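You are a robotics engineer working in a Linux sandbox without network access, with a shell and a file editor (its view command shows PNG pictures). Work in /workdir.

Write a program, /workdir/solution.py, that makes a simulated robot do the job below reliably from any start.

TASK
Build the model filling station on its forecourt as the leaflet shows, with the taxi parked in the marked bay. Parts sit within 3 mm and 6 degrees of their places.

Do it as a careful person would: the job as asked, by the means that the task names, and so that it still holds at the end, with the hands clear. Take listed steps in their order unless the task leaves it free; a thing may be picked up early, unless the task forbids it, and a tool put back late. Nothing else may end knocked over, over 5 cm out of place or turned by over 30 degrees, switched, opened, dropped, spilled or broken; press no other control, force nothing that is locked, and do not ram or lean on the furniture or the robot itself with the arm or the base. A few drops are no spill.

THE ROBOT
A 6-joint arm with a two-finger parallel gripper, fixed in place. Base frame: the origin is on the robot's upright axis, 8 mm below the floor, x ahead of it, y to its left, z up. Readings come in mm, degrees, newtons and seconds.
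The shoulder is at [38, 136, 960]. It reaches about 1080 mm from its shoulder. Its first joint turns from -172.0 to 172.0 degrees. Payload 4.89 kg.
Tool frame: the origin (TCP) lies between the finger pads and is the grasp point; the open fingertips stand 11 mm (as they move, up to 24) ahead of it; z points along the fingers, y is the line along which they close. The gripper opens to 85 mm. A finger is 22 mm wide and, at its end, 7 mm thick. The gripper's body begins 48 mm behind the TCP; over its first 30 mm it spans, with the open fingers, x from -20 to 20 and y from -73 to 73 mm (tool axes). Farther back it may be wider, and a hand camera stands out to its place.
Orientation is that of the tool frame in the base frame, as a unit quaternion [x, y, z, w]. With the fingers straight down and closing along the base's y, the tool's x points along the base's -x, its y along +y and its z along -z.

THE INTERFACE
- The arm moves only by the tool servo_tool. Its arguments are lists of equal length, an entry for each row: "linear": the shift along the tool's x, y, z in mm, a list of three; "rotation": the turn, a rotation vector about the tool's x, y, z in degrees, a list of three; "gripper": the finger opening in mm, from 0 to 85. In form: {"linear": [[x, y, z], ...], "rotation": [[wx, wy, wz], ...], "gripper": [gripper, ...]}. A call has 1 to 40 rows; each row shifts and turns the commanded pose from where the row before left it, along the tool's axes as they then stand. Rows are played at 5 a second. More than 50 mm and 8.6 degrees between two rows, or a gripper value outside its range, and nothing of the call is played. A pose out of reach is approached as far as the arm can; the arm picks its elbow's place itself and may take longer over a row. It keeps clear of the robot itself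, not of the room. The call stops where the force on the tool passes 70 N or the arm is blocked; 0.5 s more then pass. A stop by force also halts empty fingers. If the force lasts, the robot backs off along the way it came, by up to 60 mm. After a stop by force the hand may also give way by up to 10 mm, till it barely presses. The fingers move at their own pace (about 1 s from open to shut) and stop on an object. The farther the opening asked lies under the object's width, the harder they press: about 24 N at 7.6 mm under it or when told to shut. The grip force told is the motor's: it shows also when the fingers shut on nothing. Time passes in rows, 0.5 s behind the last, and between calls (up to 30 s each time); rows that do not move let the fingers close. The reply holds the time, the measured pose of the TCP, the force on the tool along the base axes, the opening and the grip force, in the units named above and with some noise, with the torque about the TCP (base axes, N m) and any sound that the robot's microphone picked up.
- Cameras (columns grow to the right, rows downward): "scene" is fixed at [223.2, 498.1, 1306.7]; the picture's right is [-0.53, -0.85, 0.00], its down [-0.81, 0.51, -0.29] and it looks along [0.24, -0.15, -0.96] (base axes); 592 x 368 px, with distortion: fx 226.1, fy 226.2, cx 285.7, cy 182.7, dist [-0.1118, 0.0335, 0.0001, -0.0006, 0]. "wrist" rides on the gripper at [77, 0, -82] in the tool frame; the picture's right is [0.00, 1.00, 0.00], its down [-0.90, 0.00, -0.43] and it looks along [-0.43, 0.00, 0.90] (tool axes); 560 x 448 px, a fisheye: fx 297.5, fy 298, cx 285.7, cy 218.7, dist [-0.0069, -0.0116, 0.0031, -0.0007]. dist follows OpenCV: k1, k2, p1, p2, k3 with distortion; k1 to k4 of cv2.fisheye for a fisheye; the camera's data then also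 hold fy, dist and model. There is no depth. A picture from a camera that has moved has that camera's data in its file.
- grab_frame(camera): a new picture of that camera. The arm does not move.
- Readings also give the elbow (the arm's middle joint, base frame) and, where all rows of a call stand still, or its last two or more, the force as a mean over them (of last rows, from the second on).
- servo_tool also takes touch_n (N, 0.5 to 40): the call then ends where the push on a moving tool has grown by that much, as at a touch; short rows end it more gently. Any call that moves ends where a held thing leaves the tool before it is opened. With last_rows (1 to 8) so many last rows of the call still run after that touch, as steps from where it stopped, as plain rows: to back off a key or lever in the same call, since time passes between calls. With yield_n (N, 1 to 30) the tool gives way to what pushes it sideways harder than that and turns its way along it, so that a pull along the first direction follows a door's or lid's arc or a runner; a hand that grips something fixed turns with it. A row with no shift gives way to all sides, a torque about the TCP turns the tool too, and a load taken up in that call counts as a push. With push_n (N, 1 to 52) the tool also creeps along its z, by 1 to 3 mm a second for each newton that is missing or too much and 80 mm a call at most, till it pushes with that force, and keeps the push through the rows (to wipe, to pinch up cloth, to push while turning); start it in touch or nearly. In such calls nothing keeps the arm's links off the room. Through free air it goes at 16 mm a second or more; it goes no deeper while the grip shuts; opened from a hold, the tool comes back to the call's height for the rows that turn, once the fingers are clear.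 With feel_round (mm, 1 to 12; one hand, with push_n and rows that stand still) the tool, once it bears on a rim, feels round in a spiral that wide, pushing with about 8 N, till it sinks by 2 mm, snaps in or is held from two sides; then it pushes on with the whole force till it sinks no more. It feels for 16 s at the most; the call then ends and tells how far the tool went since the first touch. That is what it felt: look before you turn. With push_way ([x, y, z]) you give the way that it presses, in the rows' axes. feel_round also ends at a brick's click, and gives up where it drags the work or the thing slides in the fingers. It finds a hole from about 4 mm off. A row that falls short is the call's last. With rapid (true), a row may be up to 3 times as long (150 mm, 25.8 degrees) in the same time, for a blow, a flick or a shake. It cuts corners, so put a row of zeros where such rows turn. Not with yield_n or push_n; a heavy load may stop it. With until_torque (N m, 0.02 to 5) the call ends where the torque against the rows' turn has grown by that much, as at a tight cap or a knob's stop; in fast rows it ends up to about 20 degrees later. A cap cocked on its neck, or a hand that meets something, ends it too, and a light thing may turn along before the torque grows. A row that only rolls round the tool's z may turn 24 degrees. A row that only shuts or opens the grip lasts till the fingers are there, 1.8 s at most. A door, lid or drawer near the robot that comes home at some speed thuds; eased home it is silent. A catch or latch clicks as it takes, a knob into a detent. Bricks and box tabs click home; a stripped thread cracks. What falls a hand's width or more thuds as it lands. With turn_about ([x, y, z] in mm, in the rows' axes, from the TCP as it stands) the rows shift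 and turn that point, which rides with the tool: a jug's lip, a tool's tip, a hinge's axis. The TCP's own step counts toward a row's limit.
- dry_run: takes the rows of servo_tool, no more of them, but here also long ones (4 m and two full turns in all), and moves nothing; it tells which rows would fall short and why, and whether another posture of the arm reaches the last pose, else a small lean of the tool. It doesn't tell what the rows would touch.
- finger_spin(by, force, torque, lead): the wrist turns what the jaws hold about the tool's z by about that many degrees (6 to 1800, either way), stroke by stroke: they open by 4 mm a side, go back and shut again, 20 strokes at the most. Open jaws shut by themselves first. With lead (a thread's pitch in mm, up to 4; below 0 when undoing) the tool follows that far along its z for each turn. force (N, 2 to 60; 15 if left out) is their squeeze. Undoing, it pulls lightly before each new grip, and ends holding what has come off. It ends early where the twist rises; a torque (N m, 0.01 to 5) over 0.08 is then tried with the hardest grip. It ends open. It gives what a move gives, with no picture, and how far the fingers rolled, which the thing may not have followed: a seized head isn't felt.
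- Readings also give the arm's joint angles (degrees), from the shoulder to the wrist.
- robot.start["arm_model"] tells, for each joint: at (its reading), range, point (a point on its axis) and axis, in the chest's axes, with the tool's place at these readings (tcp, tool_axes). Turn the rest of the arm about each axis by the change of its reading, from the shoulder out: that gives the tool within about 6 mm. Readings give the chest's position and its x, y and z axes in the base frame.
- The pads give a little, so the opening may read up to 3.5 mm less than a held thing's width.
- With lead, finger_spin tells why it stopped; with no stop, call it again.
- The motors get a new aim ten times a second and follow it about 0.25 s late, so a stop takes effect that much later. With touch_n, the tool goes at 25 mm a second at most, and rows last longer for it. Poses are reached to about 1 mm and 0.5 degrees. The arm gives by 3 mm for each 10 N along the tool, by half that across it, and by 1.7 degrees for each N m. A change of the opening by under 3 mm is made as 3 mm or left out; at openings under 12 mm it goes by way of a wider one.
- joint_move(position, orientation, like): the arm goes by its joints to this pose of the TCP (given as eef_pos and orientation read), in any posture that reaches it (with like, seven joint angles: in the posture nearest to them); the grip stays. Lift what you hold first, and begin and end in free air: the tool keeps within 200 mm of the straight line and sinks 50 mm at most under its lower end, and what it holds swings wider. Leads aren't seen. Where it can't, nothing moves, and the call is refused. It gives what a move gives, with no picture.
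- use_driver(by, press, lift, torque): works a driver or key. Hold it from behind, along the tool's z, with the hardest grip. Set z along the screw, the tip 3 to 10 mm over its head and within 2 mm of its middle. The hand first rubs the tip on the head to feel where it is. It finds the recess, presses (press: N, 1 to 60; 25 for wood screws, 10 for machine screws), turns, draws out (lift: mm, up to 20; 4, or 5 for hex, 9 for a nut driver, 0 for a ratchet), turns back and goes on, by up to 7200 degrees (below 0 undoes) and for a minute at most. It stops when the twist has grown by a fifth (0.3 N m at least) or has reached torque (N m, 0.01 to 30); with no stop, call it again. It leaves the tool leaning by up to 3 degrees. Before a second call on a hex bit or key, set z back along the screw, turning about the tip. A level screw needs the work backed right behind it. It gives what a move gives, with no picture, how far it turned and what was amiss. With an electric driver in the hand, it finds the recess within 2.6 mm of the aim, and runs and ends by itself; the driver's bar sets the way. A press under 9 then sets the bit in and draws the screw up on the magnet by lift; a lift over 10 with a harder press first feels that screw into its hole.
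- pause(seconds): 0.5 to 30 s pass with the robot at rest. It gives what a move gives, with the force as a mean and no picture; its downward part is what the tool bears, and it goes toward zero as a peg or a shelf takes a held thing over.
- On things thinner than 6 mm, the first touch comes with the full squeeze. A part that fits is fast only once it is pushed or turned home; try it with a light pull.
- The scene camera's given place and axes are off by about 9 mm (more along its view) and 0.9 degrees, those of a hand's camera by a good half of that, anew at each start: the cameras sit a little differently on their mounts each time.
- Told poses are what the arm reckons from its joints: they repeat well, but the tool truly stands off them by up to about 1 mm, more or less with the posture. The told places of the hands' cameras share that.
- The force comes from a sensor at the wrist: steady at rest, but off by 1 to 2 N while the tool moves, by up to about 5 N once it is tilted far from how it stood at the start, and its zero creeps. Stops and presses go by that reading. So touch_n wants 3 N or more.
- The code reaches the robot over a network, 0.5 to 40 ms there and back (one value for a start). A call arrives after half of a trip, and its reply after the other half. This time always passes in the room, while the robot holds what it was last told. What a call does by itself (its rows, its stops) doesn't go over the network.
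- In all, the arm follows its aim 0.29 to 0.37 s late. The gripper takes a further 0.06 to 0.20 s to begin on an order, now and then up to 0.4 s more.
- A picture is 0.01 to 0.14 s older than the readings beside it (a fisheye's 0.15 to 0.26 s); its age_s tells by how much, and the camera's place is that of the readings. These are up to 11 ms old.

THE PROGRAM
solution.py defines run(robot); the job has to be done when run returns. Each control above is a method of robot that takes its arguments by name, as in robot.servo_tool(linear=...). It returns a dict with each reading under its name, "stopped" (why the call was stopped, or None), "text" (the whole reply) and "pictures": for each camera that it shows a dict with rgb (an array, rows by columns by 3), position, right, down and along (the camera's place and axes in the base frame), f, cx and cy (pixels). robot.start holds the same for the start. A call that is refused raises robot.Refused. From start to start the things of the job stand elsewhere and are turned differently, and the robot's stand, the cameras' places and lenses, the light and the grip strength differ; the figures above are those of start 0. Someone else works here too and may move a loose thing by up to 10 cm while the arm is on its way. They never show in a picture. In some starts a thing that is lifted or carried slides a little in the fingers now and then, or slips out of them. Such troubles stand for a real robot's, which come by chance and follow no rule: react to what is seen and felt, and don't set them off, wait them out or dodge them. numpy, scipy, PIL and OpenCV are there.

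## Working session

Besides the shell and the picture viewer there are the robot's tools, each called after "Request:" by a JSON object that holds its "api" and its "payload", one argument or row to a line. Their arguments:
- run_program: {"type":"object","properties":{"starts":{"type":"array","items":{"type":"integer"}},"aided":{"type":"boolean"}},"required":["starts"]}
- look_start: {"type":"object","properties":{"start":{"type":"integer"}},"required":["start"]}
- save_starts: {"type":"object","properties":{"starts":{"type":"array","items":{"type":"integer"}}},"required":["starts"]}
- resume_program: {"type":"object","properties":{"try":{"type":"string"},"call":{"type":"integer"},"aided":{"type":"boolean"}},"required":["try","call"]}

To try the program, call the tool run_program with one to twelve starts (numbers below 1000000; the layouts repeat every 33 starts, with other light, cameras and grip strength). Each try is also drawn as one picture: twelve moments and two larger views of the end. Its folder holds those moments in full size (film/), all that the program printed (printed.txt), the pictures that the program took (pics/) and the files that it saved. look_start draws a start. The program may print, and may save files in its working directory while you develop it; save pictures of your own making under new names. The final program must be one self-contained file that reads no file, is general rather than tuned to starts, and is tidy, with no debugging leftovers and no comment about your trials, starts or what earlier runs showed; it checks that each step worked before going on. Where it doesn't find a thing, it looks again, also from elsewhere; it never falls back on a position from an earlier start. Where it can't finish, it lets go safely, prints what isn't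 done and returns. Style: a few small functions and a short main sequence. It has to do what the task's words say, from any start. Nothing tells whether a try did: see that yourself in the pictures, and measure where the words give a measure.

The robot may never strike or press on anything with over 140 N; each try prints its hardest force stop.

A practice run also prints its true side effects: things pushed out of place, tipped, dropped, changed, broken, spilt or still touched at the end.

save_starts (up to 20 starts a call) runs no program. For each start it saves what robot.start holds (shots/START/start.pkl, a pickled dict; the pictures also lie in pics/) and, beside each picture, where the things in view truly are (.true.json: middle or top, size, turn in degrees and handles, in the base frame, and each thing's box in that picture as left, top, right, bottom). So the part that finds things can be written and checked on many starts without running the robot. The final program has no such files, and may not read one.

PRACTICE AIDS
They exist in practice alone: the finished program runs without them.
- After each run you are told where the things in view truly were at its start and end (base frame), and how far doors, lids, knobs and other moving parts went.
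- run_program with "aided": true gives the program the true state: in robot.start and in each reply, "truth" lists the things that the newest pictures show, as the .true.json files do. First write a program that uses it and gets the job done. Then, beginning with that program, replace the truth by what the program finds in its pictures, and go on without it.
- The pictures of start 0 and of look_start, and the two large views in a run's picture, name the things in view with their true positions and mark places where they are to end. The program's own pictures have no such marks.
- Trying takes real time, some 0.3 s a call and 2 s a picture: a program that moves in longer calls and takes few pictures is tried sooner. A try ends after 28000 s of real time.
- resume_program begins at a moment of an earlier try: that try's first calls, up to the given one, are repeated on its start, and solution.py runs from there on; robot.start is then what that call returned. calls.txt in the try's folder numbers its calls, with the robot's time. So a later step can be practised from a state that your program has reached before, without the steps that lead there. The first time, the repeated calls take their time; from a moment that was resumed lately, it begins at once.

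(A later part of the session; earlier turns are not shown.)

```bash
cd /workdir && cat src/c_vision.py
```

```text
# ---------------------------------------------------------------- pictures

def tool_pose(reading):
    return frame(Rotation.from_quat(reading["orientation"]), reading["eef_pos"])


def camera_pose(picture):
    axes = np.array([picture["right"], picture["down"], picture["along"]]).T
    return frame(Rotation.from_matrix(axes), picture["position"])


def sample(image, pixels):
    """Bilinear look-up of an (n, m, 2) array of pixel places."""
    return cv2.remap(image, pixels.astype(np.float32), None, cv2.INTER_LINEAR)


class View:
    """A picture of the hand camera with the poses of the tool and of the camera."""

    def __init__(self, picture, tool, opening, mount, gains):
        self.picture, self.tool, self.opening, self.mount = picture, tool, opening, mount
        self.rgb = cv2.GaussianBlur(picture["rgb"].astype(np.float32), (0, 0), 0.7)
        self.gains, self.maps = gains, {}

    @property
    def camera(self):
        return self.tool @ self.mount

    def project(self, points):
        """Pixels of points given in the camera's frame."""
        p, (x, y, z) = self.picture, np.moveaxis(points, -1, 0)
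        k1, k2, k3, k4 = map(float, p["dist"][:4])
        radius = np.sqrt(x * x + y * y + 1e-9)
        angle = np.minimum(np.arctan2(radius, z), 1.5)
        square = angle * angle
        scale = angle * (1 + square * (k1 + square * (k2 + square * (k3 + square * k4)))) / radius
        return np.stack([x * scale * p["f"] + p["cx"], y * scale * p["fy"] + p["cy"]], -1)

    def shows(self, points, screens=()):
        """Which points (camera frame) are in the picture, hidden by neither the gripper nor a screen."""
        pixels, size = self.project(points), np.array(self.rgb.shape[1::-1])
        seen = ((pixels > 6) & (pixels < size - 7)).all(1) & (unit(points)[:, 2] > 0.58)
        for shape, place in [(hand_shape(round(self.opening), 1.5, False), self.tool), *screens]:
            T = inv(place) @ self.camera
            passing = seen & (norm(np.cross(unit(points), carry(inv(T), shape.middle)), axis=1) < shape.radius)
            seen[passing] = shape.cast(T[:3, 3], carry(T, points[passing]))[0] > 0
        return seen

    def likeness(self, colour):
        """For each pixel, from 0 to 1, how well it fits one of the palette's colours."""
        if colour not in self.maps:
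            r, g, b = np.log(self.rgb * self.gains + 20).transpose(2, 0, 1)
            ranges = zip((r - g, (r + g) / 2 - b, (r + g + b) / 3), PALETTE[COLOURS[colour]][1:], (0.05, 0.07, 0.2))
            excess = sum(((x - np.clip(x, *limits)) / soft) ** 2 for x, limits, soft in ranges)
            self.maps[colour] = cv2.GaussianBlur(np.exp(-excess).astype(np.float32), (0, 0), 0.7)
        return self.maps[colour]


# ---------------------------------------------------------------- measuring by edges

Edges = namedtuple("Edges", "points pixels normals weights")
Fit = namedtuple("Fit", "values spread support")


def find_edges(view, shape, T, reach, screens=()):
    """Seeks each visible edge of a shape within reach pixels; T is its pose in the camera's frame."""
    points, across, before, after = shape.outline(inv(T)[:3, 3], 1500)
    keep = view.shows(carry(T, points), screens)
    points, across, before, after = points[keep], across[keep], before[keep], after[keep]
    pixels = view.project(carry(T, points))
    if not len(points):
        return Edges(points, pixels, pixels, np.zeros(0))
    normals = unit(view.project(carry(T, points + 0.1 * across)) - pixels)
    offsets = np.arange(-reach - 1, reach + 1.1, 0.5)
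    line = pixels[:, None] + offsets[:, None] * normals[:, None]
    lanes = np.array([sample(view.rgb, line + k * normals[:, None, ::-1] * [1, -1]) for k in (-1, 0, 1)])
    change = (lanes[:, :, 2:] - lanes[:, :, :-2]).mean(0)
    strength = norm(change, axis=2)
    parallel = norm(lanes[2] - lanes[0], axis=2)[:, 1:-1] < 0.5 * strength + 1
    expected = (RGB[after] - RGB[before]) * ((before != BACKDROP) & (after != BACKDROP))[:, None]
    right_way = (change * expected[:, None]).sum(2) >= 0
    left, middle, right = strength[:, :-2], strength[:, 1:-1], strength[:, 2:]
    peaks = (middle >= left) & (middle > right) & (middle > 4) & (right_way & parallel)[:, 1:-1]
    merit = peaks * middle * np.exp(-(offsets[2:-2] / reach) ** 2)
    best = np.arange(len(points)), merit.argmax(1)
    fraction = 0.5 * (left - right)[best] / np.minimum((left + right - 2 * middle)[best], -1e-3)
    shift = offsets[2:-2][best[1]] + 0.5 * np.clip(fraction, -1, 1)
    crisp = np.where((before == BEVELLED) | (after == BEVELLED), 0.1, 1)
    return Edges(points, pixels + shift[:, None] * normals, normals, crisp * peaks[best] * np.minimum(middle[best] / 18, 1))


def fit(shape, views, placing, slack, reaches=(5, 3, 2), screens=()):
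    """Fits the numbers that placing(values, view) turns into a shape's pose in a view's camera.

    They start at zero and are believed to lie within slack of it. The support is the share
    of the edges that were found where the result puts them.
    """
    values, belief = np.zeros(len(slack)), np.diag(1 / np.square(slack))
    for reach in reaches:
        found = [find_edges(v, shape, placing(values, v), reach, screens) for v in views]
        strength = np.concatenate([e.weights for e in found])

        def misses(x):
            return np.concatenate([((v.project(carry(placing(x, v), e.points)) - e.pixels) * e.normals).sum(1)
                                   for v, e in zip(views, found)])

        start = misses(values)
        slopes = np.array([misses(values + step) - start for step in 0.01 * np.eye(len(values))]).T / 0.01
        step = np.zeros(len(values))
        for scale in np.geomspace(reach, reach / 4, 8):
            weights = strength / (1 + ((start + slopes @ step) / scale) ** 2)
            normal = slopes.T * weights @ slopes + belief
            step = -np.linalg.solve(normal, slopes.T * weights @ start + belief @ values)
        values = values + step
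    support = ((abs(misses(values)) < 1.2) & (strength > 0)).sum() / max(len(strength), 20)
    return Fit(values, np.sqrt(np.diag(inv(normal))), support)


LEVEL = [10, 10, 1.5, 0.01, 0.01, 10]


def measure(shape, place, views, slack=LEVEL, **options):
    """Refines the pose of something that stands still; slack is along and about the base's axes."""
    pivot = pose(*carry(place, shape.middle))

    def moved(values):
        return pivot @ motion(values) @ inv(pivot) @ place

    result = fit(shape, views, lambda values, view: inv(view.camera) @ moved(values), slack, **options)
    return moved(result.values), result.support


def calibrate(views, court):
    """The camera's true mount and the forecourt's pose, from views of it from several sides."""
    result = fit(FORECOURT, views, lambda x, view: inv(view.camera @ motion(x[6:])) @ court @ motion(x),
                 [20, 20, 20, 0.05, 0.05, 5, 4, 4, 4, 0.6, 0.6, 0.6], reaches=(12, 8, 5, 3, 2, 2))
    return views[0].mount @ motion(result.values[6:]), court @ motion(result.values), result.support


# ---------------------------------------------------------------- searching by colour

UPRIGHT = [(0, 0)]
TUMBLED = [(0, 90), (90, 0)]
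ASKEW = [(25, 0), (50, 0), (0, 30), (0, 60), (0, 90), (0, 120)]
RESTING, LEANING = (0.01, (5, 3, 2), 1), (15, (12, 8, 5, 3, 2), 0.85)


def colour_match(view, shape, place, shifts=np.zeros((1, 3)), screens=()):
    """How well a view's colours fit a shape at each shift from place, and the share of it in sight."""
    points, colours, weights = shape.stencil((inv(place) @ view.camera)[:3, 3])
    points = carry(inv(view.camera) @ place, points)
    weights = weights * view.shows(points, screens)
    pixels = view.project(np.float32(points) + np.float32(shifts @ view.camera[:3, :3])[:, None])
    total = sum(sample(view.likeness(c), pixels[:, colours == c]) @ weights[colours == c] for c in set(colours))
    share = weights[weights > 0].sum()
    return total / max(share, 0.7), share


def quality(shape, place, views, screens=()):
    """How surely a shape stands at place, by colours and edges together; None if no view shows it."""
    marks = []
    for view in views:
        match, share = colour_match(view, shape, place, screens=screens)
        if share > 0.45:
            T = inv(view.camera) @ place
            edges = find_edges(view, shape, T, 3, screens)
            hits = edges.weights * (norm(view.project(carry(T, edges.points)) - edges.pixels, axis=1) < 1.3)
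            marks.append((match[0] * max(share, 0.7) / share * (hits > 0).sum() / max(len(hits), 1), share / norm(T[:3, 3]) ** 2))
    return np.average([m for m, _ in marks], weights=[w for _, w in marks]) if marks else None


def likely_spots(view, shape, spots, rest):
    """The spots where the view shows one of the shape's colours, with its first colour close by."""
    middles = carry(inv(view.camera), spots + carry(rest, shape.middle))
    seen = view.shows(middles)
    if not seen.any():
        return spots[seen]
    at = tuple(view.project(middles[seen]).round().astype(int).T[::-1])
    span = int(2 * shape.radius * view.picture["f"] / np.percentile(norm(middles[seen], axis=1), 20))
    covered = cv2.dilate(np.max([view.likeness(c) for c in set(shape.colours)], axis=0), np.ones((5, 5)))
    nearby = cv2.dilate(view.likeness(shape.colours[0]), np.ones((span, span)))
    return spots[seen][(covered[at] > 0.5) & (nearby[at] > 0.6)]


def candidates(view, shape, spots, tumble, screens):
    """The best few poses of a shape that rests over one of the spots, by one view's colours."""
    rest, period = shape.resting(*tumble), 360 if any(tumble) else shape.period
    spots = likely_spots(view, shape, spots, rest)

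    def scores(group, yaws):
        return np.array([colour_match(view, shape, pose(*group.mean(0), yaw) @ rest, group - group.mean(0))[0]
                         for yaw in yaws])

    rough, tiles = np.zeros(len(spots)), np.floor(spots[:, :2] / 80)
    for tile in np.unique(tiles, axis=0):
        inside = (tiles == tile).all(1)
        rough[inside] = scores(spots[inside], range(0, period, 45)).max(0)
    for other, place in screens:
        rough[other.distance(carry(inv(place), spots + carry(raised(rest, 4), shape.middle))) < 6] = 0
    found, yaws = [], np.arange(0, period, np.clip(450 // shape.radius, 6, 15))
    while len(found) < 6 and rough.max(initial=0) > 0.15:
        away = norm(spots - spots[rough.argmax()], axis=1)
        group = spots[away < 10 + shape.radius / 3]
        fine = scores(group, yaws)
        turn, spot = np.unravel_index(fine.argmax(), fine.shape)
        found.append((fine.max(), pose(*group[spot], yaws[turn]) @ rest))
        rough[away < 10 + shape.radius / 3] = 0
    found.sort(key=lambda entry: -entry[0])
    return [place for score, place in found if score > 0.25 and not overlaps(shape, place, screens)][:3]


def overlaps(shape, place, others):
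    """Whether a shape at place would stand in the same room as one of the others."""
    points = carry(raised(place, 2), (thinned(shape.points, 40) + shape.middle) / 2)
    return any((other.distance(carry(inv(T), points)) < 3).mean() > 0.3 for other, T in others)


def refine(shape, rough, views, screens, stances=(RESTING, LEANING)):
    """The pose near a rough one in which a shape lies flat or leans on something, with its quality."""
    found = []
    for lean, reaches, trust in stances:
        place, _ = measure(shape, rough, views, [8, 8, 3, lean, lean, 10], reaches=reaches, screens=screens)
        afloat = np.clip(abs(shape.bottom(place) - shape.bottom(rough)) - 2, 0, 4)
        found.append(((quality(shape, place, views, screens) or 0) * (trust - 0.05 * afloat), place))
    return best(found)


def search(shape, views, spots, tumbles, screens, **options):
    """Poses in which a shape seems to rest over the spots, each with its quality."""
    found = []
    for view, tumble in product(views, tumbles):
        for rough in candidates(view, shape, spots, tumble, screens):
            mark, place = refine(shape, rough, views, screens, **options)
            found.append((mark * (0.9 if any(tumble) else 1), place))
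    return found


def best(entries):
    """The entry with the highest first item."""
    return max(entries, key=lambda entry: entry[0])


def bare_ground(view, spots):
    """The spots at which a view shows the mat or a tray."""
    spots = spots[view.shows(carry(inv(view.camera), spots))]
    columns, rows = view.project(carry(inv(view.camera), spots)).round().astype(int).T
    return spots[cv2.erode(view.likeness(COLOURS.index("ground")), np.ones((5, 5)))[rows, columns] > 0.8]


def area(place, xs, ys, step=3):
    return carry(place, [[x, y, 0] for x in np.arange(*xs, step) for y in np.arange(*ys, step)])


def spot_forecourt(view, centre, half=400, step=4):
    """A rough pose of the forecourt, by matching its plan to the view laid flat round centre."""
    def plan(size):
        u, v = np.meshgrid(*[np.arange(-size, size + 1, step)] * 2)
        return np.stack([u, v, np.full(u.shape, DECK)], -1)

    def tones(rgb):
        r, g, b = np.log(np.float32(rgb) + 20).transpose(2, 0, 1)
        return np.dstack([r - g, g - b, (r + g + b) / 8])

    flat = tones(sample(view.rgb, view.project(carry(inv(view.camera), plan(half) + centre))))
    colours = FORECOURT.cast(np.array([0, 0, 1e5]), plan(188).reshape(-1, 3))[1].reshape(plan(188).shape[:2])
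    drawing, found = tones(np.vstack([RGB, MAT])[colours]), []
    for yaw in range(0, 360, 4):
        turned = rotate(drawing, -yaw, reshape=False, order=1, mode="nearest")
        _, score, _, corner = cv2.minMaxLoc(cv2.matchTemplate(flat, turned, cv2.TM_CCOEFF_NORMED))
        found.append((score, *(np.array(corner) * step + 188 - half + centre[:2]), centre[2], yaw))
    return pose(*max(found)[1:])


def white_balance(view, court):
    """Channel gains that make the forecourt's asphalt grey."""
    pixels = view.project(carry(inv(view.camera), area(raised(court, DECK), (-130, 0), (-70, 30), 10)))
    asphalt = np.median(sample(view.rgb, pixels[None])[0], axis=0)
    return asphalt.mean() / asphalt


def mat_bearing(picture):
    """The rough bearing of the green mat from the robot, by a picture of the scene camera."""
    r, g, b = np.log(cv2.blur(picture["rgb"], (5, 5)) + 20.0).transpose(2, 0, 1)
    rows, columns = np.nonzero(cv2.erode(np.uint8((g > r + 0.1) & (g > b)), np.ones((5, 5))))
    if not len(rows):
        return bearing(picture["position"])
    ray = camera_pose(picture)[:3, :3] @ [np.median(columns) - picture["cx"], np.median(rows) - picture["cy"], picture["f"]]
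    return bearing(picture["position"] + ray * (DESK_HEIGHT - picture["position"][2]) / ray[2])
```

```bash
cd /workdir && cat src/d_arm.py; cat dev/harness.py
```

```text
# ---------------------------------------------------------------- the arm

SHOULDER = np.array([60, 0, 960])
STRETCH, WRIST_OFFSET, WRIST_LINK, HAND_LENGTH = 815, 134, 100, 242
DESK_HEIGHT = 740
WIDE = 85


class Trouble(Exception):
    """A step did not work."""


def upright_tool(point):
    """The tool at a point with its fingers down and its last joint in the middle of its range."""
    ahead = (point - SHOULDER)[:2]
    return pose(*point, bearing(ahead) - np.degrees(np.arcsin(min(WRIST_OFFSET / norm(ahead), 1))), 180)


def wrist_joints(tool):
    """The places of the wrist's three joints, from the hand to the end of the forearm."""
    wrist = upright_tool(carry(tool, [0, 0, -HAND_LENGTH]))
    side = wrist[:3, 1]
    return np.cumsum([wrist[:3, 3], -WRIST_LINK * unit(np.cross(tool[:3, 2], side)), -WRIST_OFFSET * side], axis=0)


def wrist_turn(tool):
    """The rotation vector that leads from the upright tool to this one."""
    return between(upright_tool(carry(tool, [0, 0, -HAND_LENGTH])), tool)[3:]


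def reachable(tool):
    return tool[2, 2] < -0.45 and 250 < norm(wrist_joints(tool)[2] - SHOULDER) < STRETCH and norm(wrist_turn(tool)) < 160


class Arm:
    """Moves the tool to poses, works the gripper and takes pictures with the hand camera."""

    def __init__(self, robot):
        self.robot, self.reading, self.jaws = robot, robot.start, WIDE
        self.aim, self.gains = tool_pose(robot.start), np.ones(3)
        self.mount = self.told_mount = inv(self.aim) @ camera_pose(robot.start["pictures"]["wrist"])

    @property
    def tool(self):
        return tool_pose(self.reading)

    def play(self, rows, **options):
        """Sends rows of shift and turn; False if the arm was stopped."""
        for first in range(0, len(rows), 40):
            some = np.array(rows[first:first + 40])
            self.reading = self.robot.servo_tool(linear=some[:, :3].tolist(), rotation=some[:, 3:].tolist(),
                                                 gripper=[float(self.jaws)] * len(some), **options)
            if self.reading["stopped"]:
                note("   stop:", self.reading["stopped"], self.reading["contact_force"]) if "as was asked" not in self.reading["stopped"] else 0  #D
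                self.aim = self.tool
                return False
        return True

    def move(self, *targets, pace=35, **options):
        """Goes straight from target to target, at pace mm a row."""
        rows = []
        for target, length in zip(targets, np.broadcast_to(pace, len(targets))):
            step = between(self.aim, target)
            count = int(max(norm(step[:3]) / length, norm(step[3:]) / 8)) + 1
            rows += [np.r_[step[:3] @ motion(step * n / count)[:3, :3], step[3:]] / count for n in range(count)]
            self.aim = target
        return self.play(rows, **options)

    def settle(self, target, point, tolerance):
        """Brings a point that rides with the tool right to its place. The arm ignores short steps, hence the run-up."""
        for _ in range(5):
            stopped = not self.move(target @ motion([2, 2, -3, 1, 1, 1]), target, target, target)
            miss, aside = between(target, self.tool), norm((carry(self.tool, point) - carry(target, point))[:2])
            if stopped or max(aside, abs(miss[5])) < tolerance:
                break
            self.aim = self.aim @ motion(miss / 2)
        note("settled", _, miss)  #D

    def grip(self, opening):
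        self.jaws = min(opening, WIDE)
        self.play(np.zeros((3, 6)))

    def snap(self):
        """A picture, once the arm has come to rest."""
        self.reading = self.robot.pause(seconds=0.8)
        self.aim = self.aim @ motion(between(self.aim, self.tool) / 5)
        picture = self.robot.grab_frame(camera="wrist")["pictures"]["wrist"]
        return View(picture, self.tool, self.reading["opening"], self.mount, self.gains)


import pickle, time, traceback
np.set_printoptions(suppress=True, precision=2, linewidth=200)
LOG, NOTES, TRUTH = [], [], {}
NAMES = {'shop counter':COUNTER,'long wall':LONG_WALL,'window wall':WINDOW_WALL,'short wall':SHORT_WALL,'shop roof':ROOF,'pump island':ISLAND,'green pump':GREEN_PUMP,'yellow pump':YELLOW_PUMP,'canopy column':COLUMN,'forecourt canopy':CANOPY,'pole sign':SIGN,'model taxi':TAXI}
def note(*a):
    NOTES.append(f"[{len(LOG)}] " + " ".join(f"{x:.2f}" if isinstance(x, (float, np.floating)) else " ".join(str(x).split()) for x in a))
def _err(shape, place):
    if place is None: return None
    c = carry(place, shape.middle)
    T = [t for t in TRUTH.get('t') or [] if NAMES.get(t['name']) is shape]
    if not T: return ''
    t = min(T, key=lambda t: norm(c - t['centre']))
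    return f"err{np.round(c - t['centre'], 1)} {(bearing(place[:3, 0]) - t['yaw'] - 90 * (t['name'] == 'short wall') + shape.period / 2) % shape.period - shape.period / 2:.1f} mytilt {np.degrees(np.arccos(min(1, place[2, 2]))):.0f} tilt {t['tilt']}"
KEPT = []
def HOOK(desk, where): pass
def keep(desk, part, middle): KEPT.append((len(LOG), part.name, middle, desk.court, desk.origin, desk.mat, desk.arm.mount, desk.arm.gains, [(p.place, p.fitted) for p in desk.parts]))
def error(desk, part): return _err(part.shape, part.place)
def in_hand(desk): return _err(desk.held.shape, desk.arm.tool @ inv(desk.hold.tool))
class Recorder:
    def __init__(s, robot): s.r, s.start, s.Refused = robot, robot.start, robot.Refused
    def __getattr__(s, name):
        def call(**kw):
            r = getattr(s.r, name)(**kw)
            k = dict(r); k['pictures'] = {c: {a: b for a, b in p.items() if a != 'rgb'} for c, p in (r.get('pictures') or {}).items()}
            LOG.append((name, kw, k))
            if name == 'grab_frame': TRUTH['t'] = r.get('truth')
            return r
        return call
_run, _print = run, print
def print(*a):
    note("PRINT", *a); _print(*a)
def run(robot):
    t = time.process_time()
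    try: _run(Recorder(robot))
    except Exception: print(traceback.format_exc()[-900:])
    finally:
        note("cpu", time.process_time() - t)
        if type(robot).__name__ != 'Replay':
            pickle.dump((robot.start, LOG), open('log.pkl', 'wb')); pickle.dump(KEPT, open('kept.pkl', 'wb')); open('notes.txt', 'w').write("\n".join(NOTES) + "\n")
```

```bash
cd /workdir && sed -n 1,330p src/e_site.py
```

```text
# ---------------------------------------------------------------- the kit and the desk

Grip = namedtuple("Grip", "centre width depth")
Hold = namedtuple("Hold", "taking tool width")
Move = namedtuple("Move", "hold goal final")


def pinch(width, z, depth=10, yaw=0, roll=0, x=0):
    """A grip across a part's y (before yaw and roll), with the fingertips depth beyond (x, 0, z)."""
    return Grip(pose(x, 0, z, yaw, roll=roll), width, depth)


LONG_GRIPS = [pinch(5, 53)] + [pinch(62, 31, 2, roll=90, x=x) for x in (0, 28, -28)]
SHORT_GRIPS = [pinch(5, 50), pinch(55, 40, 2, yaw=90), pinch(62, 31, 2, roll=90)]
PUMP_GRIPS = [pinch(14, 25), pinch(20, 25, yaw=90), pinch(49, 25, roll=90)]
CANOPY_GRIPS = [pinch(8, 19, 9), pinch(60, 19, 9, yaw=90), pinch(8, 19, 9, x=22), pinch(8, 19, 9, x=-22)]
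SIGN_GRIPS = [pinch(8, 77, 13), pinch(34, 77, 13, yaw=90), pinch(8, 32, 8, yaw=45), pinch(8, 32, 8, yaw=135)]

# Name, shape, seat on the forecourt, how deep it goes into its seat, and grips in order of preference.
LEAFLET = [
    ("shop counter", COUNTER, pose(SHOP_X, 52, DECK), 6, [pinch(14, 16, 8), pinch(40, 16, 8, yaw=90), pinch(30, 15, roll=90)]),
    ("window wall", WINDOW_WALL, pose(SHOP_X, SHOP_Y - 31, DECK), 54, LONG_GRIPS),
    ("long wall", LONG_WALL, pose(SHOP_X, SHOP_Y + 31, DECK), 54, LONG_GRIPS),
    ("left short wall", SHORT_WALL, pose(SHOP_X - 48, SHOP_Y, DECK, 90), 54, SHORT_GRIPS),
    ("right short wall", SHORT_WALL, pose(SHOP_X + 48, SHOP_Y, DECK, 90), 54, SHORT_GRIPS),
    ("roof", ROOF, pose(SHOP_X, SHOP_Y, DECK + 56), 6, [pinch(8, 23, 11), pinch(72, 23, yaw=90)]),
    ("pump island", ISLAND, pose(ISLAND_X, ISLAND_Y, DECK), 6, [pinch(30, 4, 3.5)]),
    ("green pump", GREEN_PUMP, pose(ISLAND_X - 17, ISLAND_Y, DECK + 9), 6, PUMP_GRIPS),
    ("yellow pump", YELLOW_PUMP, pose(ISLAND_X + 17, ISLAND_Y, DECK + 9), 6, PUMP_GRIPS),
    ("left column", COLUMN, pose(ISLAND_X - 51, ISLAND_Y, DECK + 9), 7, [pinch(11, 52, 12)]),
    ("right column", COLUMN, pose(ISLAND_X + 51, ISLAND_Y, DECK + 9), 7, [pinch(11, 52, 12)]),
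    ("canopy", CANOPY, pose(ISLAND_X, ISLAND_Y, DECK + 83), 6, CANOPY_GRIPS),
    ("pole sign", SIGN, pose(-110, 68, DECK), 6, SIGN_GRIPS),
    ("taxi", TAXI, pose(BAY_X, BAY_Y, DECK), 0, [pinch(38, 14, 12)]),
]
HEADROOM = 135


class Part:
    def __init__(self, name, shape, seat, sink, grips):
        self.name, self.shape, self.seat, self.sink, self.grips = name, shape, seat, sink, grips
        self.tumbles = UPRIGHT if shape in (ROOF, ISLAND, CANOPY, TAXI) else UPRIGHT + TUMBLED
        self.place, self.leads, self.fumbles = None, [], []
        self.fitted = self.doubted = False


class Desk:
    """What is known of the work: the forecourt's pose, the mat's outline, the parts and what the hand holds."""

    def __init__(self, robot):
        self.arm, self.parts = Arm(robot), [Part(*entry) for entry in LEAFLET]
        self.court = self.origin = pose(z=DESK_HEIGHT)
        self.held = self.hold = None
        self.mat, self.swing = np.zeros((0, 3)), 0

    def things(self, but=None):
        """Shape and pose of all that stands on the desk."""
        return [(FORECOURT, self.court)] + [
            (part.shape, self.court @ part.seat if part.fitted else part.place) for part in self.parts
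            if part.place is not None and part not in (but, self.held)]

    def load(self, tool):
        """Shape and pose of what the hand holds, as a list."""
        return [(self.held.shape, tool @ inv(self.hold.tool))] if self.held else []

    def lifted(self, tool):
        """A tool pose raised so far that the hand and its load pass over everything."""
        bodies = [(hand_shape(self.arm.jaws), tool)] + self.load(tool)
        lowest = min(shape.bottom(place) for shape, place in bodies)
        return raised(tool, max(0, self.origin[2, 3] + HEADROOM - lowest))

    def travel(self, target):
        """Goes up, across and down to a pose, turning the wrist through the middle of its range."""
        ends = [np.r_[T[:3, 3], wrist_turn(T), carry(T, [0, 0, -HAND_LENGTH])] for T in (self.arm.aim, target)]
        way = [pose(*step[:3] - step[6:]) @ upright_tool(step[6:]) @ motion([0, 0, 0, *step[3:6]])
               for step in np.linspace(*ends, 2 + int(norm(ends[1] - ends[0]) / 150))]
        if not self.arm.move(*map(self.lifted, way), target):
            raise Trouble(f"the arm was stopped on its way ({self.arm.reading['stopped']})")

    def look(self, point, distance, turn=0, pitch=28):
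        """A picture of a point, from a side given by turn and pitch degrees off straight down."""
        heading, turn = bearing(point - SHOULDER), turn + self.swing
        if not self.held:
            self.arm.jaws = WIDE
        for lean, back in product(np.linspace(0, 1, 9), range(distance, 500, 10)):
            camera = pose(*point, heading + turn * (1 - lean / 2), 180 - pitch - 30 * lean) @ pose(z=-back, yaw=90)
            tool = camera @ inv(self.arm.told_mount)
            if reachable(tool) and np.allclose(self.lifted(tool), tool):
                self.travel(tool)
                return self.arm.snap()
        raise Trouble("it is too far away to be looked at")

    def clearance(self, shape, place, things):
        """The least gap between a shape and the mat, the leaflet behind the forecourt or one of the things."""
        x, y, z = carry(inv(self.origin) @ place, shape.points).T
        gaps = [z.min() + 2, np.maximum(120 + 0.45 * z - y, abs(x) - 250).min()]
        for other, T in things:
            relative = inv(place) @ T
            if shape.distance(carry(relative, [other.middle]))[0] < other.radius + 10:
                gaps += [shape.distance(carry(relative, other.points)).min(),
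                         other.distance(carry(inv(relative), shape.points)).min()]
        return min(gaps)


# ---------------------------------------------------------------- finding things

FAINT, LIKELY, SURE = 0.12, 0.21, 0.32


def check_forecourt(desk, view, guess, slack=(1, 1, 0.3, 0.001, 0.001, 0.3), **options):
    """Measures the forecourt near a guess in one picture; True if it is there."""
    before, desk.court = desk.court, guess
    court, support = measure(FORECOURT, guess, [view], slack, screens=desk.things()[1:] + desk.load(view.tool), **options)
    note("court", between(guess, court)[[0, 1, 2, 5]], support)  #D
    desk.court = court if support > 0.6 else before
    return support > 0.6


def sight_forecourt(desk, point, height_slack=0.3):
    """Seeks the forecourt in a picture taken from high over a point."""
    view = desk.look(point, 420)
    return any(check_forecourt(desk, view, guess, [20, 20, height_slack, 0.01, 0.01, 5], reaches=(10, 6, 4, 2))
               for guess in (spot_forecourt(view, point), desk.court))


def find_forecourt(desk):
    """Finds the forecourt, and on it the hand camera's true mount and colour cast."""
    arm = desk.arm
    heading = mat_bearing(arm.robot.start["pictures"]["scene"])
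    for turn in (0, 20, -20, 45, -45, 70, -70):
        if sight_forecourt(desk, carry(pose(yaw=heading + turn), [850, 0, DESK_HEIGHT]), 20):
            views = [desk.look(carry(desk.court, [0, -30, DECK]), *side)
                     for side in ((380, 0, 25), (230, 75, 35), (230, 0, 55), (230, -75, 35), (200, 0, 20))]
            mount, court, support = calibrate(views, desk.court)
            note("calibrated", support, between(arm.mount, mount))  #D
            if support > 0.6:
                arm.mount, arm.gains = mount, white_balance(views[-1], court)
                desk.court = desk.origin = court
                return
    raise Trouble("the forecourt was not found")


def floor_spots(desk, centre, half_width, half_depth):
    """Points on the mat round centre, at the height of what a part would rest on there."""
    plane = pose(*centre[:2], desk.origin[2, 3] + 2, bearing(desk.origin[:3, 0]))
    spots = area(plane, (-half_width, half_width), (-half_depth, half_depth))
    spots[(abs(carry(inv(desk.court), spots))[:, :2] < [150, 100]).all(1), 2] += DECK - 2
    return spots[(spots[:, :2] @ desk.mat[:, :2].T + desk.mat[:, 2] < 0).all(1)]


def scan_mat(desk):
    """Pictures of the desk strip by strip, each set with the points of the mat that it covers."""
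    strips = [(carry(desk.origin, [x, -110, 0]), [desk.look(carry(desk.origin, [x, y, 0]), 290, turn)
                                                  for y, turn in ((-220, -10), (-120, 35), (0, -20))])
              for x in (-330, 0, 330)]
    desk.mat = np.zeros((0, 3))
    ground = [bare_ground(view, floor_spots(desk, centre, 200, 290)) for centre, views in strips for view in views]
    desk.mat = ConvexHull(np.vstack(ground + [carry(desk.court, FORECOURT.corners)])[:, :2]).equations
    return [(views, floor_spots(desk, centre, 200, 290)) for centre, views in strips]


def survey(desk):
    """Notes where each loose part may be. Parts that are not seen standing are also sought lying down."""
    strips = scan_mat(desk)
    loose = sorted((part for part in desk.parts if not part.fitted), key=lambda part: -part.shape.radius)
    for part in loose:
        part.place = None
    for least, part in product((SURE, LIKELY, FAINT), loose):
        if part.place is None:
            tumbles, stances = (part.tumbles, [RESTING, LEANING]) if least == FAINT else (UPRIGHT, [RESTING])
            found = [entry for views, spots in strips
                     for entry in search(part.shape, views, spots, tumbles, desk.things(), stances=stances)]
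            part.leads = []
            for mark, place in sorted(found, key=lambda entry: -entry[0]):
                if mark > least and all(norm(between(place, lead)[:3]) > 60 for lead in part.leads):
                    part.leads.append(place)
            part.place = part.leads[0] if part.leads else None
            note("survey", part.name, np.sort([m for m, _ in found])[::-1][:5], error(desk, part))  #D


def seats(desk, part):
    """The poses in which a part is in its seat."""
    return [desk.court @ part.seat @ pose(yaw=yaw) for yaw in range(0, 360, part.shape.period)]


def is_seated(desk, part, place):
    misses = [between(seat, place) for seat in seats(desk, part)]
    note("seat miss", min(misses, key=norm)) if norm(misses[0][:3]) < 30 and place is part.place else 0  #D
    return any(norm(miss[:3]) < 2.5 and norm(miss[3:]) < (10 if part.shape is COLUMN else 5) for miss in misses)


def surroundings(desk, part, guess):
    """Where and how to seek a part: close to a guess, anywhere on the ground about it, or caught on something."""
    middle = carry(guess, part.shape.middle)
    yield area(pose(*middle[:2], part.shape.bottom(guess)), (-15, 16), (-15, 16)), UPRIGHT
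    yield floor_spots(desk, middle, 130, 130), part.tumbles
    if part.tumbles != UPRIGHT:
        layers = [pose(*middle[:2], desk.origin[2, 3] + height) for height in range(DECK, 90, 8)]
        yield np.vstack([area(layer, (-45, 46), (-45, 46), 4) for layer in layers]), ASKEW


def inspect(desk, part, guess):
    """Looks closely at where a part is thought to be, and round about. Gives the pictures if it is there."""
    shape, screens = part.shape, desk.things(part)
    for _ in range(3):
        expected, middle = guess, carry(guess, shape.middle)
        views = [desk.look(middle, 180, turn, 30) for turn in (-40, 40)]
        mark, guess = refine(shape, guess, views, screens)
        keep(desk, part, middle)  #D
        for spots, tumbles in surroundings(desk, part, expected):
            found = search(shape, views, spots, tumbles, screens)
            note("   searched", len(spots), mark, np.sort([m for m, _ in found])[::-1][:5])  #D
            mark, guess = best([(mark, guess)] + [entry for entry in found if entry[0] > 1.1 * mark])
            if mark > (LIKELY if is_seated(desk, part, guess) else SURE):
                break
        note("inspect", part.name, np.array([mark]), _err(shape, guess))  #D
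        if mark < FAINT:
            break
        if mark > LIKELY and norm(carry(guess, shape.middle) - middle) < 30:
            part.place = guess
            return views
    return None


def locate(desk, part):
    """Finds a part where it was last, or else anywhere on the mat. Gives close pictures of it."""
    views = part.place is not None and inspect(desk, part, part.place)
    if not views:
        survey(desk)
        views = next(filter(None, (inspect(desk, part, lead) for lead in part.leads[:3])), None)
    if not views:
        raise Trouble("it was not found")
    return views


# ---------------------------------------------------------------- planning holds

TILTS = [0, 15, -15, 30, -30, 45, -45, 51, -51, 60, -60]
TWISTS = [pose(), pose(roll=12), pose(roll=-12), pose(yaw=22), pose(yaw=-22)]


def is_like(tool, other):
    """Whether two tool poses put the fingers in much the same place."""
    return norm(carry(tool, [0, 0, -50]) - carry(other, [0, 0, -50])) < 3 and abs(tool[:3, 1] @ other[:3, 1]) > 0.8


def holds(part, grip, tilt, shallower, twist):
    """The ways to take a part by one grip where it lies, with the tool tilted about the line of its jaws.

    With a twist the jaws come down askew, and turn the part into line as they close.
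    """
    floor, tip, half = part.shape.bottom(part.place), tip_length(grip.width), grip.width / 2
    fingertips = list(product((-11, 11), (-half - 10, half + 10), [tip]))
    between_pads = list(product((-9, -4, 0, 4, 9), (2 - half, half - 2), (tip - 2, tip - 8)))
    for turn, flip in product(range(0, 180, part.shape.period), (0, 180)):
        spot = pose(yaw=turn) @ grip.centre
        centre = part.place @ spot @ twist
        if abs(centre[2, 1]) < 0.6:
            downward = bearing(-centre[2, [2, 0]])
            tool = centre @ pose(pitch=downward + tilt) @ pose(z=grip.depth - shallower - tip, yaw=flip)
            tool = raised(tool, max(0, floor + 0.5 - carry(tool, fingertips)[:, 2].min()))
            hold = Hold(inv(part.place) @ tool, spot @ inv(centre) @ tool, grip.width)
            caught = part.shape.distance(carry(hold.tool, between_pads)).min() < 0
            if caught and not any(is_like(tool, fumble) for fumble in part.fumbles):
                yield hold


def ease(desk, part, place, grasp, opening):
    """How freely the hand gets to a part at place (grasp is the tool in the part's frame); below 0 if it cannot."""
    tool = place @ grasp
    if not (reachable(tool) and reachable(raised(tool, desk.origin[2, 3] + HEADROOM - place[2, 3]))):
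        return -1
    hand, others, joints = hand_shape(min(opening, WIDE)), desk.things(part), wrist_joints(tool)
    links = np.vstack([joints, np.linspace(joints[2], SHOULDER, 20)])
    if links[:, 2].min() < desk.origin[2, 3] + 90 or any(shape.distance(carry(inv(T), links)).min() < 55 for shape, T in others):
        return -1
    if desk.clearance(hand, tool, others + [(part.shape, place)]) < 0.5:
        return -1
    room = min(desk.clearance(hand, raised(tool, 5), others), 5)
    return 10 + room - norm(wrist_turn(tool)) / 40 - 6 * abs(tool[2, 1])


def plan(desk, part, goals, twist=TWISTS[0], final=False):
    """The easiest move that takes a part from where it lies to one of the goals, or None."""
    tilts, grips = (TILTS[:5], part.grips[:2]) if final else (TILTS, part.grips)
    for tilt, grip, shallower in product(tilts, grips, (0, 4, 8)):
        options = []
        for hold in holds(part, grip, tilt, shallower, twist):
            taking = ease(desk, part, part.place, hold.taking, hold.width + 14)
            for goal in goals if taking > 0 else []:
                putting = ease(desk, part, goal, hold.tool, hold.width + 7)
                if putting > 0:
                    options.append((taking + putting - norm(between(part.place, goal)[3:]) / 25, Move(hold, goal, final)))
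        if options:
            return best(options)[1]
    return None


def spare_places(desk, part, attitude=np.eye(4)):
    """Poses of a part in an attitude, turned all ways, on free ground well within reach."""
    attitude = pose(*-carry(attitude, part.shape.middle)) @ attitude
    attitude = raised(attitude, -part.shape.bottom(attitude))
    spots = [desk.origin @ pose(0, -250), desk.origin @ pose(0, -180), desk.court @ pose(BAY_X, BAY_Y - 10, DECK)]
    places = [spot @ pose(yaw=yaw) @ attitude for spot in spots for yaw in range(0, 360, 30)]
    return [place for place in places if desk.clearance(part.shape, raised(place, 8), desk.things(part)) > 7]


def halfway_places(desk, part):
    """Sets of poses from which a part is easier to fit: upright, on end, or turned to lie across the desk."""
    yield spare_places(desk, part)
    if part.grips is LONG_GRIPS:
        yield spare_places(desk, part, pose(pitch=90)) + spare_places(desk, part, pose(pitch=-90))
    length = 0 if part.grips is LONG_GRIPS else 2
    yield [place for place in spare_places(desk, part, part.place) if abs(place[:3, length] @ desk.origin[:3, 1]) < 0.3]


def next_move(desk, part):
    """The way to get on with a part: into its seat, or else to a place from where that is easier."""
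    detours = (plan(desk, part, places, twist) for twist in TWISTS for places in halfway_places(desk, part))
    move = plan(desk, part, seats(desk, part), final=True) or next(filter(None, detours), None)
    if not move:
        raise Trouble("there is no way to take it")
    return move


# ---------------------------------------------------------------- handling

def look_last(desk, part, views):
```

```bash
cd /workdir && sed -n '331,$p' src/e_site.py
```

```text
    """Measures a part once more from just above it, where a thin one may hardly show: so it is doubted only once."""
    view, screens = desk.arm.snap(), desk.things(part)
    part.place, _ = measure(part.shape, part.place, views + [view], [2, 2, 2, 0.01, 0.01, 2], screens=screens)
    mark = quality(part.shape, part.place, [view], screens)
    note("last look", mark, error(desk, part))  #D
    part.doubted = not part.doubted and mark is not None and mark < FAINT
    if part.doubted:
        raise Trouble("it seems to have been moved")


def pick(desk, part, hold, views):
    """Takes a part and lifts it a little."""
    arm, tip = desk.arm, tip_length(hold.width)
    arm.jaws = min(hold.width + 14, WIDE)
    back = pose(z=part.shape.bottom(inv(hold.taking)) - tip - 8)
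    desk.travel(part.place @ hold.taking @ back)
    look_last(desk, part, views)
    tool = part.place @ hold.taking
    part.fumbles.append(tool)
    arm.settle(tool @ back, [0, 0, tip], 0.6)
    arm.move(*3 * [raised(tool, -0.5)], pace=3, touch_n=6)
    x, _, z, _, pitch, _ = between(tool, arm.tool)
    if z < -3:
        arm.move(tool @ back, pace=10)
        raise Trouble("the fingers met something")
    arm.grip(0)
    desk.held, desk.hold = part, hold._replace(tool=hold.tool @ motion([x, 0, z, 0, pitch, 0]))
    note("gripped", arm.reading["opening"], arm.reading["finger_force"], arm.reading["contact_force"], between(tool, arm.tool))  #D
    if not is_holding(desk):
        release(desk, part.place)
        raise Trouble("the fingers missed it")
    part.fumbles.clear()
    arm.move(raised(tool, 25), pace=5)
    check_grip(desk)


def is_holding(desk):
    return abs(desk.arm.reading["opening"] - desk.hold.width) < 3.5


def check_grip(desk):
    if not is_holding(desk):
        raise Trouble("it has slipped")


def release(desk, place):
    """Lets go of the held part, which is then thought to be at place, and backs away from it."""
    arm = desk.arm
    arm.grip(max(desk.hold.width + 6, arm.reading["opening"] + 6, 13))
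    desk.held.place, desk.held, desk.hold = place, None, None
    arm.move(arm.aim @ pose(z=-60), pace=10)
    arm.jaws = WIDE


def set_down(desk, place):
    """Stands the held part on free ground, by touch."""
    tool = place @ desk.hold.tool
    desk.travel(raised(tool, 40))
    desk.arm.move(raised(tool, 12), raised(tool, -5), pace=[2, 1], touch_n=4)
    note("set down", between(tool, desk.arm.tool))  #D
    release(desk, place)


def ring(radius, count):
    return [(radius * np.cos(angle), radius * np.sin(angle)) for angle in np.arange(count) * 2 * np.pi / count]


# Offsets at which a part is tried. The second misses on purpose, to feel how high a miss stands.
PROBES = [(0, 0), (0, 3.2), (0, 0)] + ring(0.9, 6) + ring(1.7, 10)


def hover(desk, seat):
    """Carries the held part to just over a seat (in the forecourt's frame), measuring the forecourt on the way."""
    arm, above = desk.arm, raised(seat, desk.held.sink + 16) @ desk.hold.tool
    desk.travel(desk.lifted(desk.court @ above))
    if not (check_forecourt(desk, arm.snap(), desk.court) or sight_forecourt(desk, desk.court[:3, 3])):
        raise Trouble("the forecourt is not where it was")
    note("load", in_hand(desk)); HOOK(desk, "high")  #D
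    check_grip(desk)
    desk.travel(raised(desk.court @ above, 15))
    if not arm.move(desk.court @ above, pace=5, touch_n=6):
        raise Trouble("it has slipped")
    check_forecourt(desk, arm.snap(), desk.court)
    note("load", in_hand(desk)); HOOK(desk, "low")  #D
    check_grip(desk)


def insert(desk, seat):
    """Feels the held part down into a seat and lets go."""
    arm, sink = desk.arm, desk.held.sink

    def tool(height, x=0, y=0):
        return desk.court @ seat @ pose(x, y, height) @ desk.hold.tool

    hover(desk, seat)
    home, highest = (1.8 if 0 < sink < 10 else 18), 0
    for x, y in PROBES:
        arm.settle(tool(max(sink, highest) + 12, x, y), inv(desk.hold.tool)[:3, 3], 0.35)
        check_grip(desk)
        heights = [sink - 3, 8, -4] if sink > 10 else [-4]
        arm.move(*[tool(height, x, y) for height in heights], pace=[0.8, 4, 0.8][:len(heights)], touch_n=5)
        check_grip(desk)
        height = arm.tool[2, 3] - tool(0)[2, 3]
        note("probe", np.array([x, y]), between(tool(0, x, y), arm.tool), arm.reading["contact_force"], bool(arm.reading["stopped"]))  #D
        if height < max(home, highest - 0.6 * sink):
            return release(desk, desk.court @ seat)
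        highest = max(highest, height)
        arm.move(tool(max(sink, highest) + 12, x, y), pace=5)
    raise Trouble("it does not go into its seat")


def landing(desk):
    """Where the part that was held has probably come down: on its seat, where it was taken, or on the mat."""
    part, place = desk.held, desk.arm.tool @ inv(desk.hold.tool)
    below = [T for T in seats(desk, part) + [part.place] if norm((T - place)[:2, 3]) < 30]
    return below[0] if below else raised(place, desk.origin[2, 3] - part.shape.bottom(place))


def free_hand(desk):
    """After a failed step, sets down what the hand holds, or notes where it fell."""
    part, hold = desk.held, desk.hold
    if desk.held:
        desk.arm.grip(0)
    if desk.held and desk.arm.reading["opening"] > 2.5:
        places = [(ease(desk, part, place, hold.tool, hold.width + 7), place) for place in spare_places(desk, part, part.place)]
        with suppress(Trouble):
            set_down(desk, best([(0, part.place)] + places)[1])
    if desk.held:
        release(desk, landing(desk))


def fit_part(desk, part):
    """Brings a part to its seat, until a close look shows that it sits there."""
    swings = [-35, 35, 0, -20, 20, 0, -10, 10, 0]
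    swings = swings[-globals().get("NSW", 9):]  #D
    desk.swing = swings.pop()
    for _ in range(14):
        try:
            views = locate(desk, part)
            part.fitted = is_seated(desk, part, part.place)
            if part.fitted:
                return
            hold, goal, final = next_move(desk, part)
            note("plan", final, hold.width, wrist_turn(part.place @ hold.tool), wrist_turn(goal @ hold.tool))  #D
            pick(desk, part, hold, views)
            if final:
                insert(desk, inv(desk.court) @ goal)
            else:
                set_down(desk, goal)
        except Trouble as trouble:
            print(f"{part.name}: {trouble}")
            free_hand(desk)
            if not swings:
                break
            desk.swing = swings.pop()
    raise Trouble(f"the {part.name} could not be fitted")


# ---------------------------------------------------------------- sliding the forecourt

def shortfall(desk):
    """How far the forecourt has to come in for the upright hand to reach every seat."""
    def in_reach(shift):
        return all(reachable(upright_tool(carry(desk.court, [*part.seat[:2, 3] - [0, shift], HEADROOM + 100])))
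                   for part in desk.parts)

    return next((shift for shift in range(0, 120, 5) if in_reach(shift)), 120)


def slide_forecourt(desk, tool, shift, opening, closing):
    """Sets the fingers to the forecourt (tool is in its frame) and slides it along its own y."""
    arm = desk.arm
    arm.jaws = opening
    desk.travel(desk.court @ tool @ pose(z=-40))
    if arm.move(desk.court @ tool, pace=5, touch_n=6):
        arm.grip(closing)
        desk.court = desk.court @ pose(y=shift)
        arm.move(desk.court @ tool, desk.court @ tool, pace=5, touch_n=20)
        arm.grip(opening)
    arm.move(arm.aim @ pose(z=-40), pace=10)
    if not sight_forecourt(desk, desk.court[:3, 3]):
        raise Trouble("the forecourt was not found after sliding it")
    note("slid", shift, between(desk.origin, desk.court))  #D


def draw_forecourt_near(desk):
    """Pulls the forecourt in by a corner post while some seat is out of reach."""
    for _ in range(3):
        if shortfall(desk):
            slide_forecourt(desk, pose(SHOP_X - 48, SHOP_Y - 36, 68, 90, 165), -shortfall(desk) - 8, 40, 0)


def push_forecourt_back(desk):
    """Pushes the forecourt by its front edge back to about where it stood."""
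    shift = between(desk.court, desk.origin)[1]
    if shift > 30:
        slide_forecourt(desk, pose(0, -116, 18, 90, 180), shift, 80, 80)


def run(robot):
    desk = Desk(robot)
    *station, taxi = desk.parts
    try:
        find_forecourt(desk)
        survey(desk)
        draw_forecourt_near(desk)
        for part in station:
            fit_part(desk, part)
        push_forecourt_back(desk)
        fit_part(desk, taxi)
    except (Trouble, robot.Refused) as trouble:
        print(f"Stopped: {trouble}.")
        free_hand(desk)
    desk.arm.move(desk.lifted(desk.arm.aim))
    missing = [part.name for part in desk.parts if not part.fitted]
    print("Not done: " + ", ".join(missing) if missing else "The filling station is built and the taxi is parked.")
```

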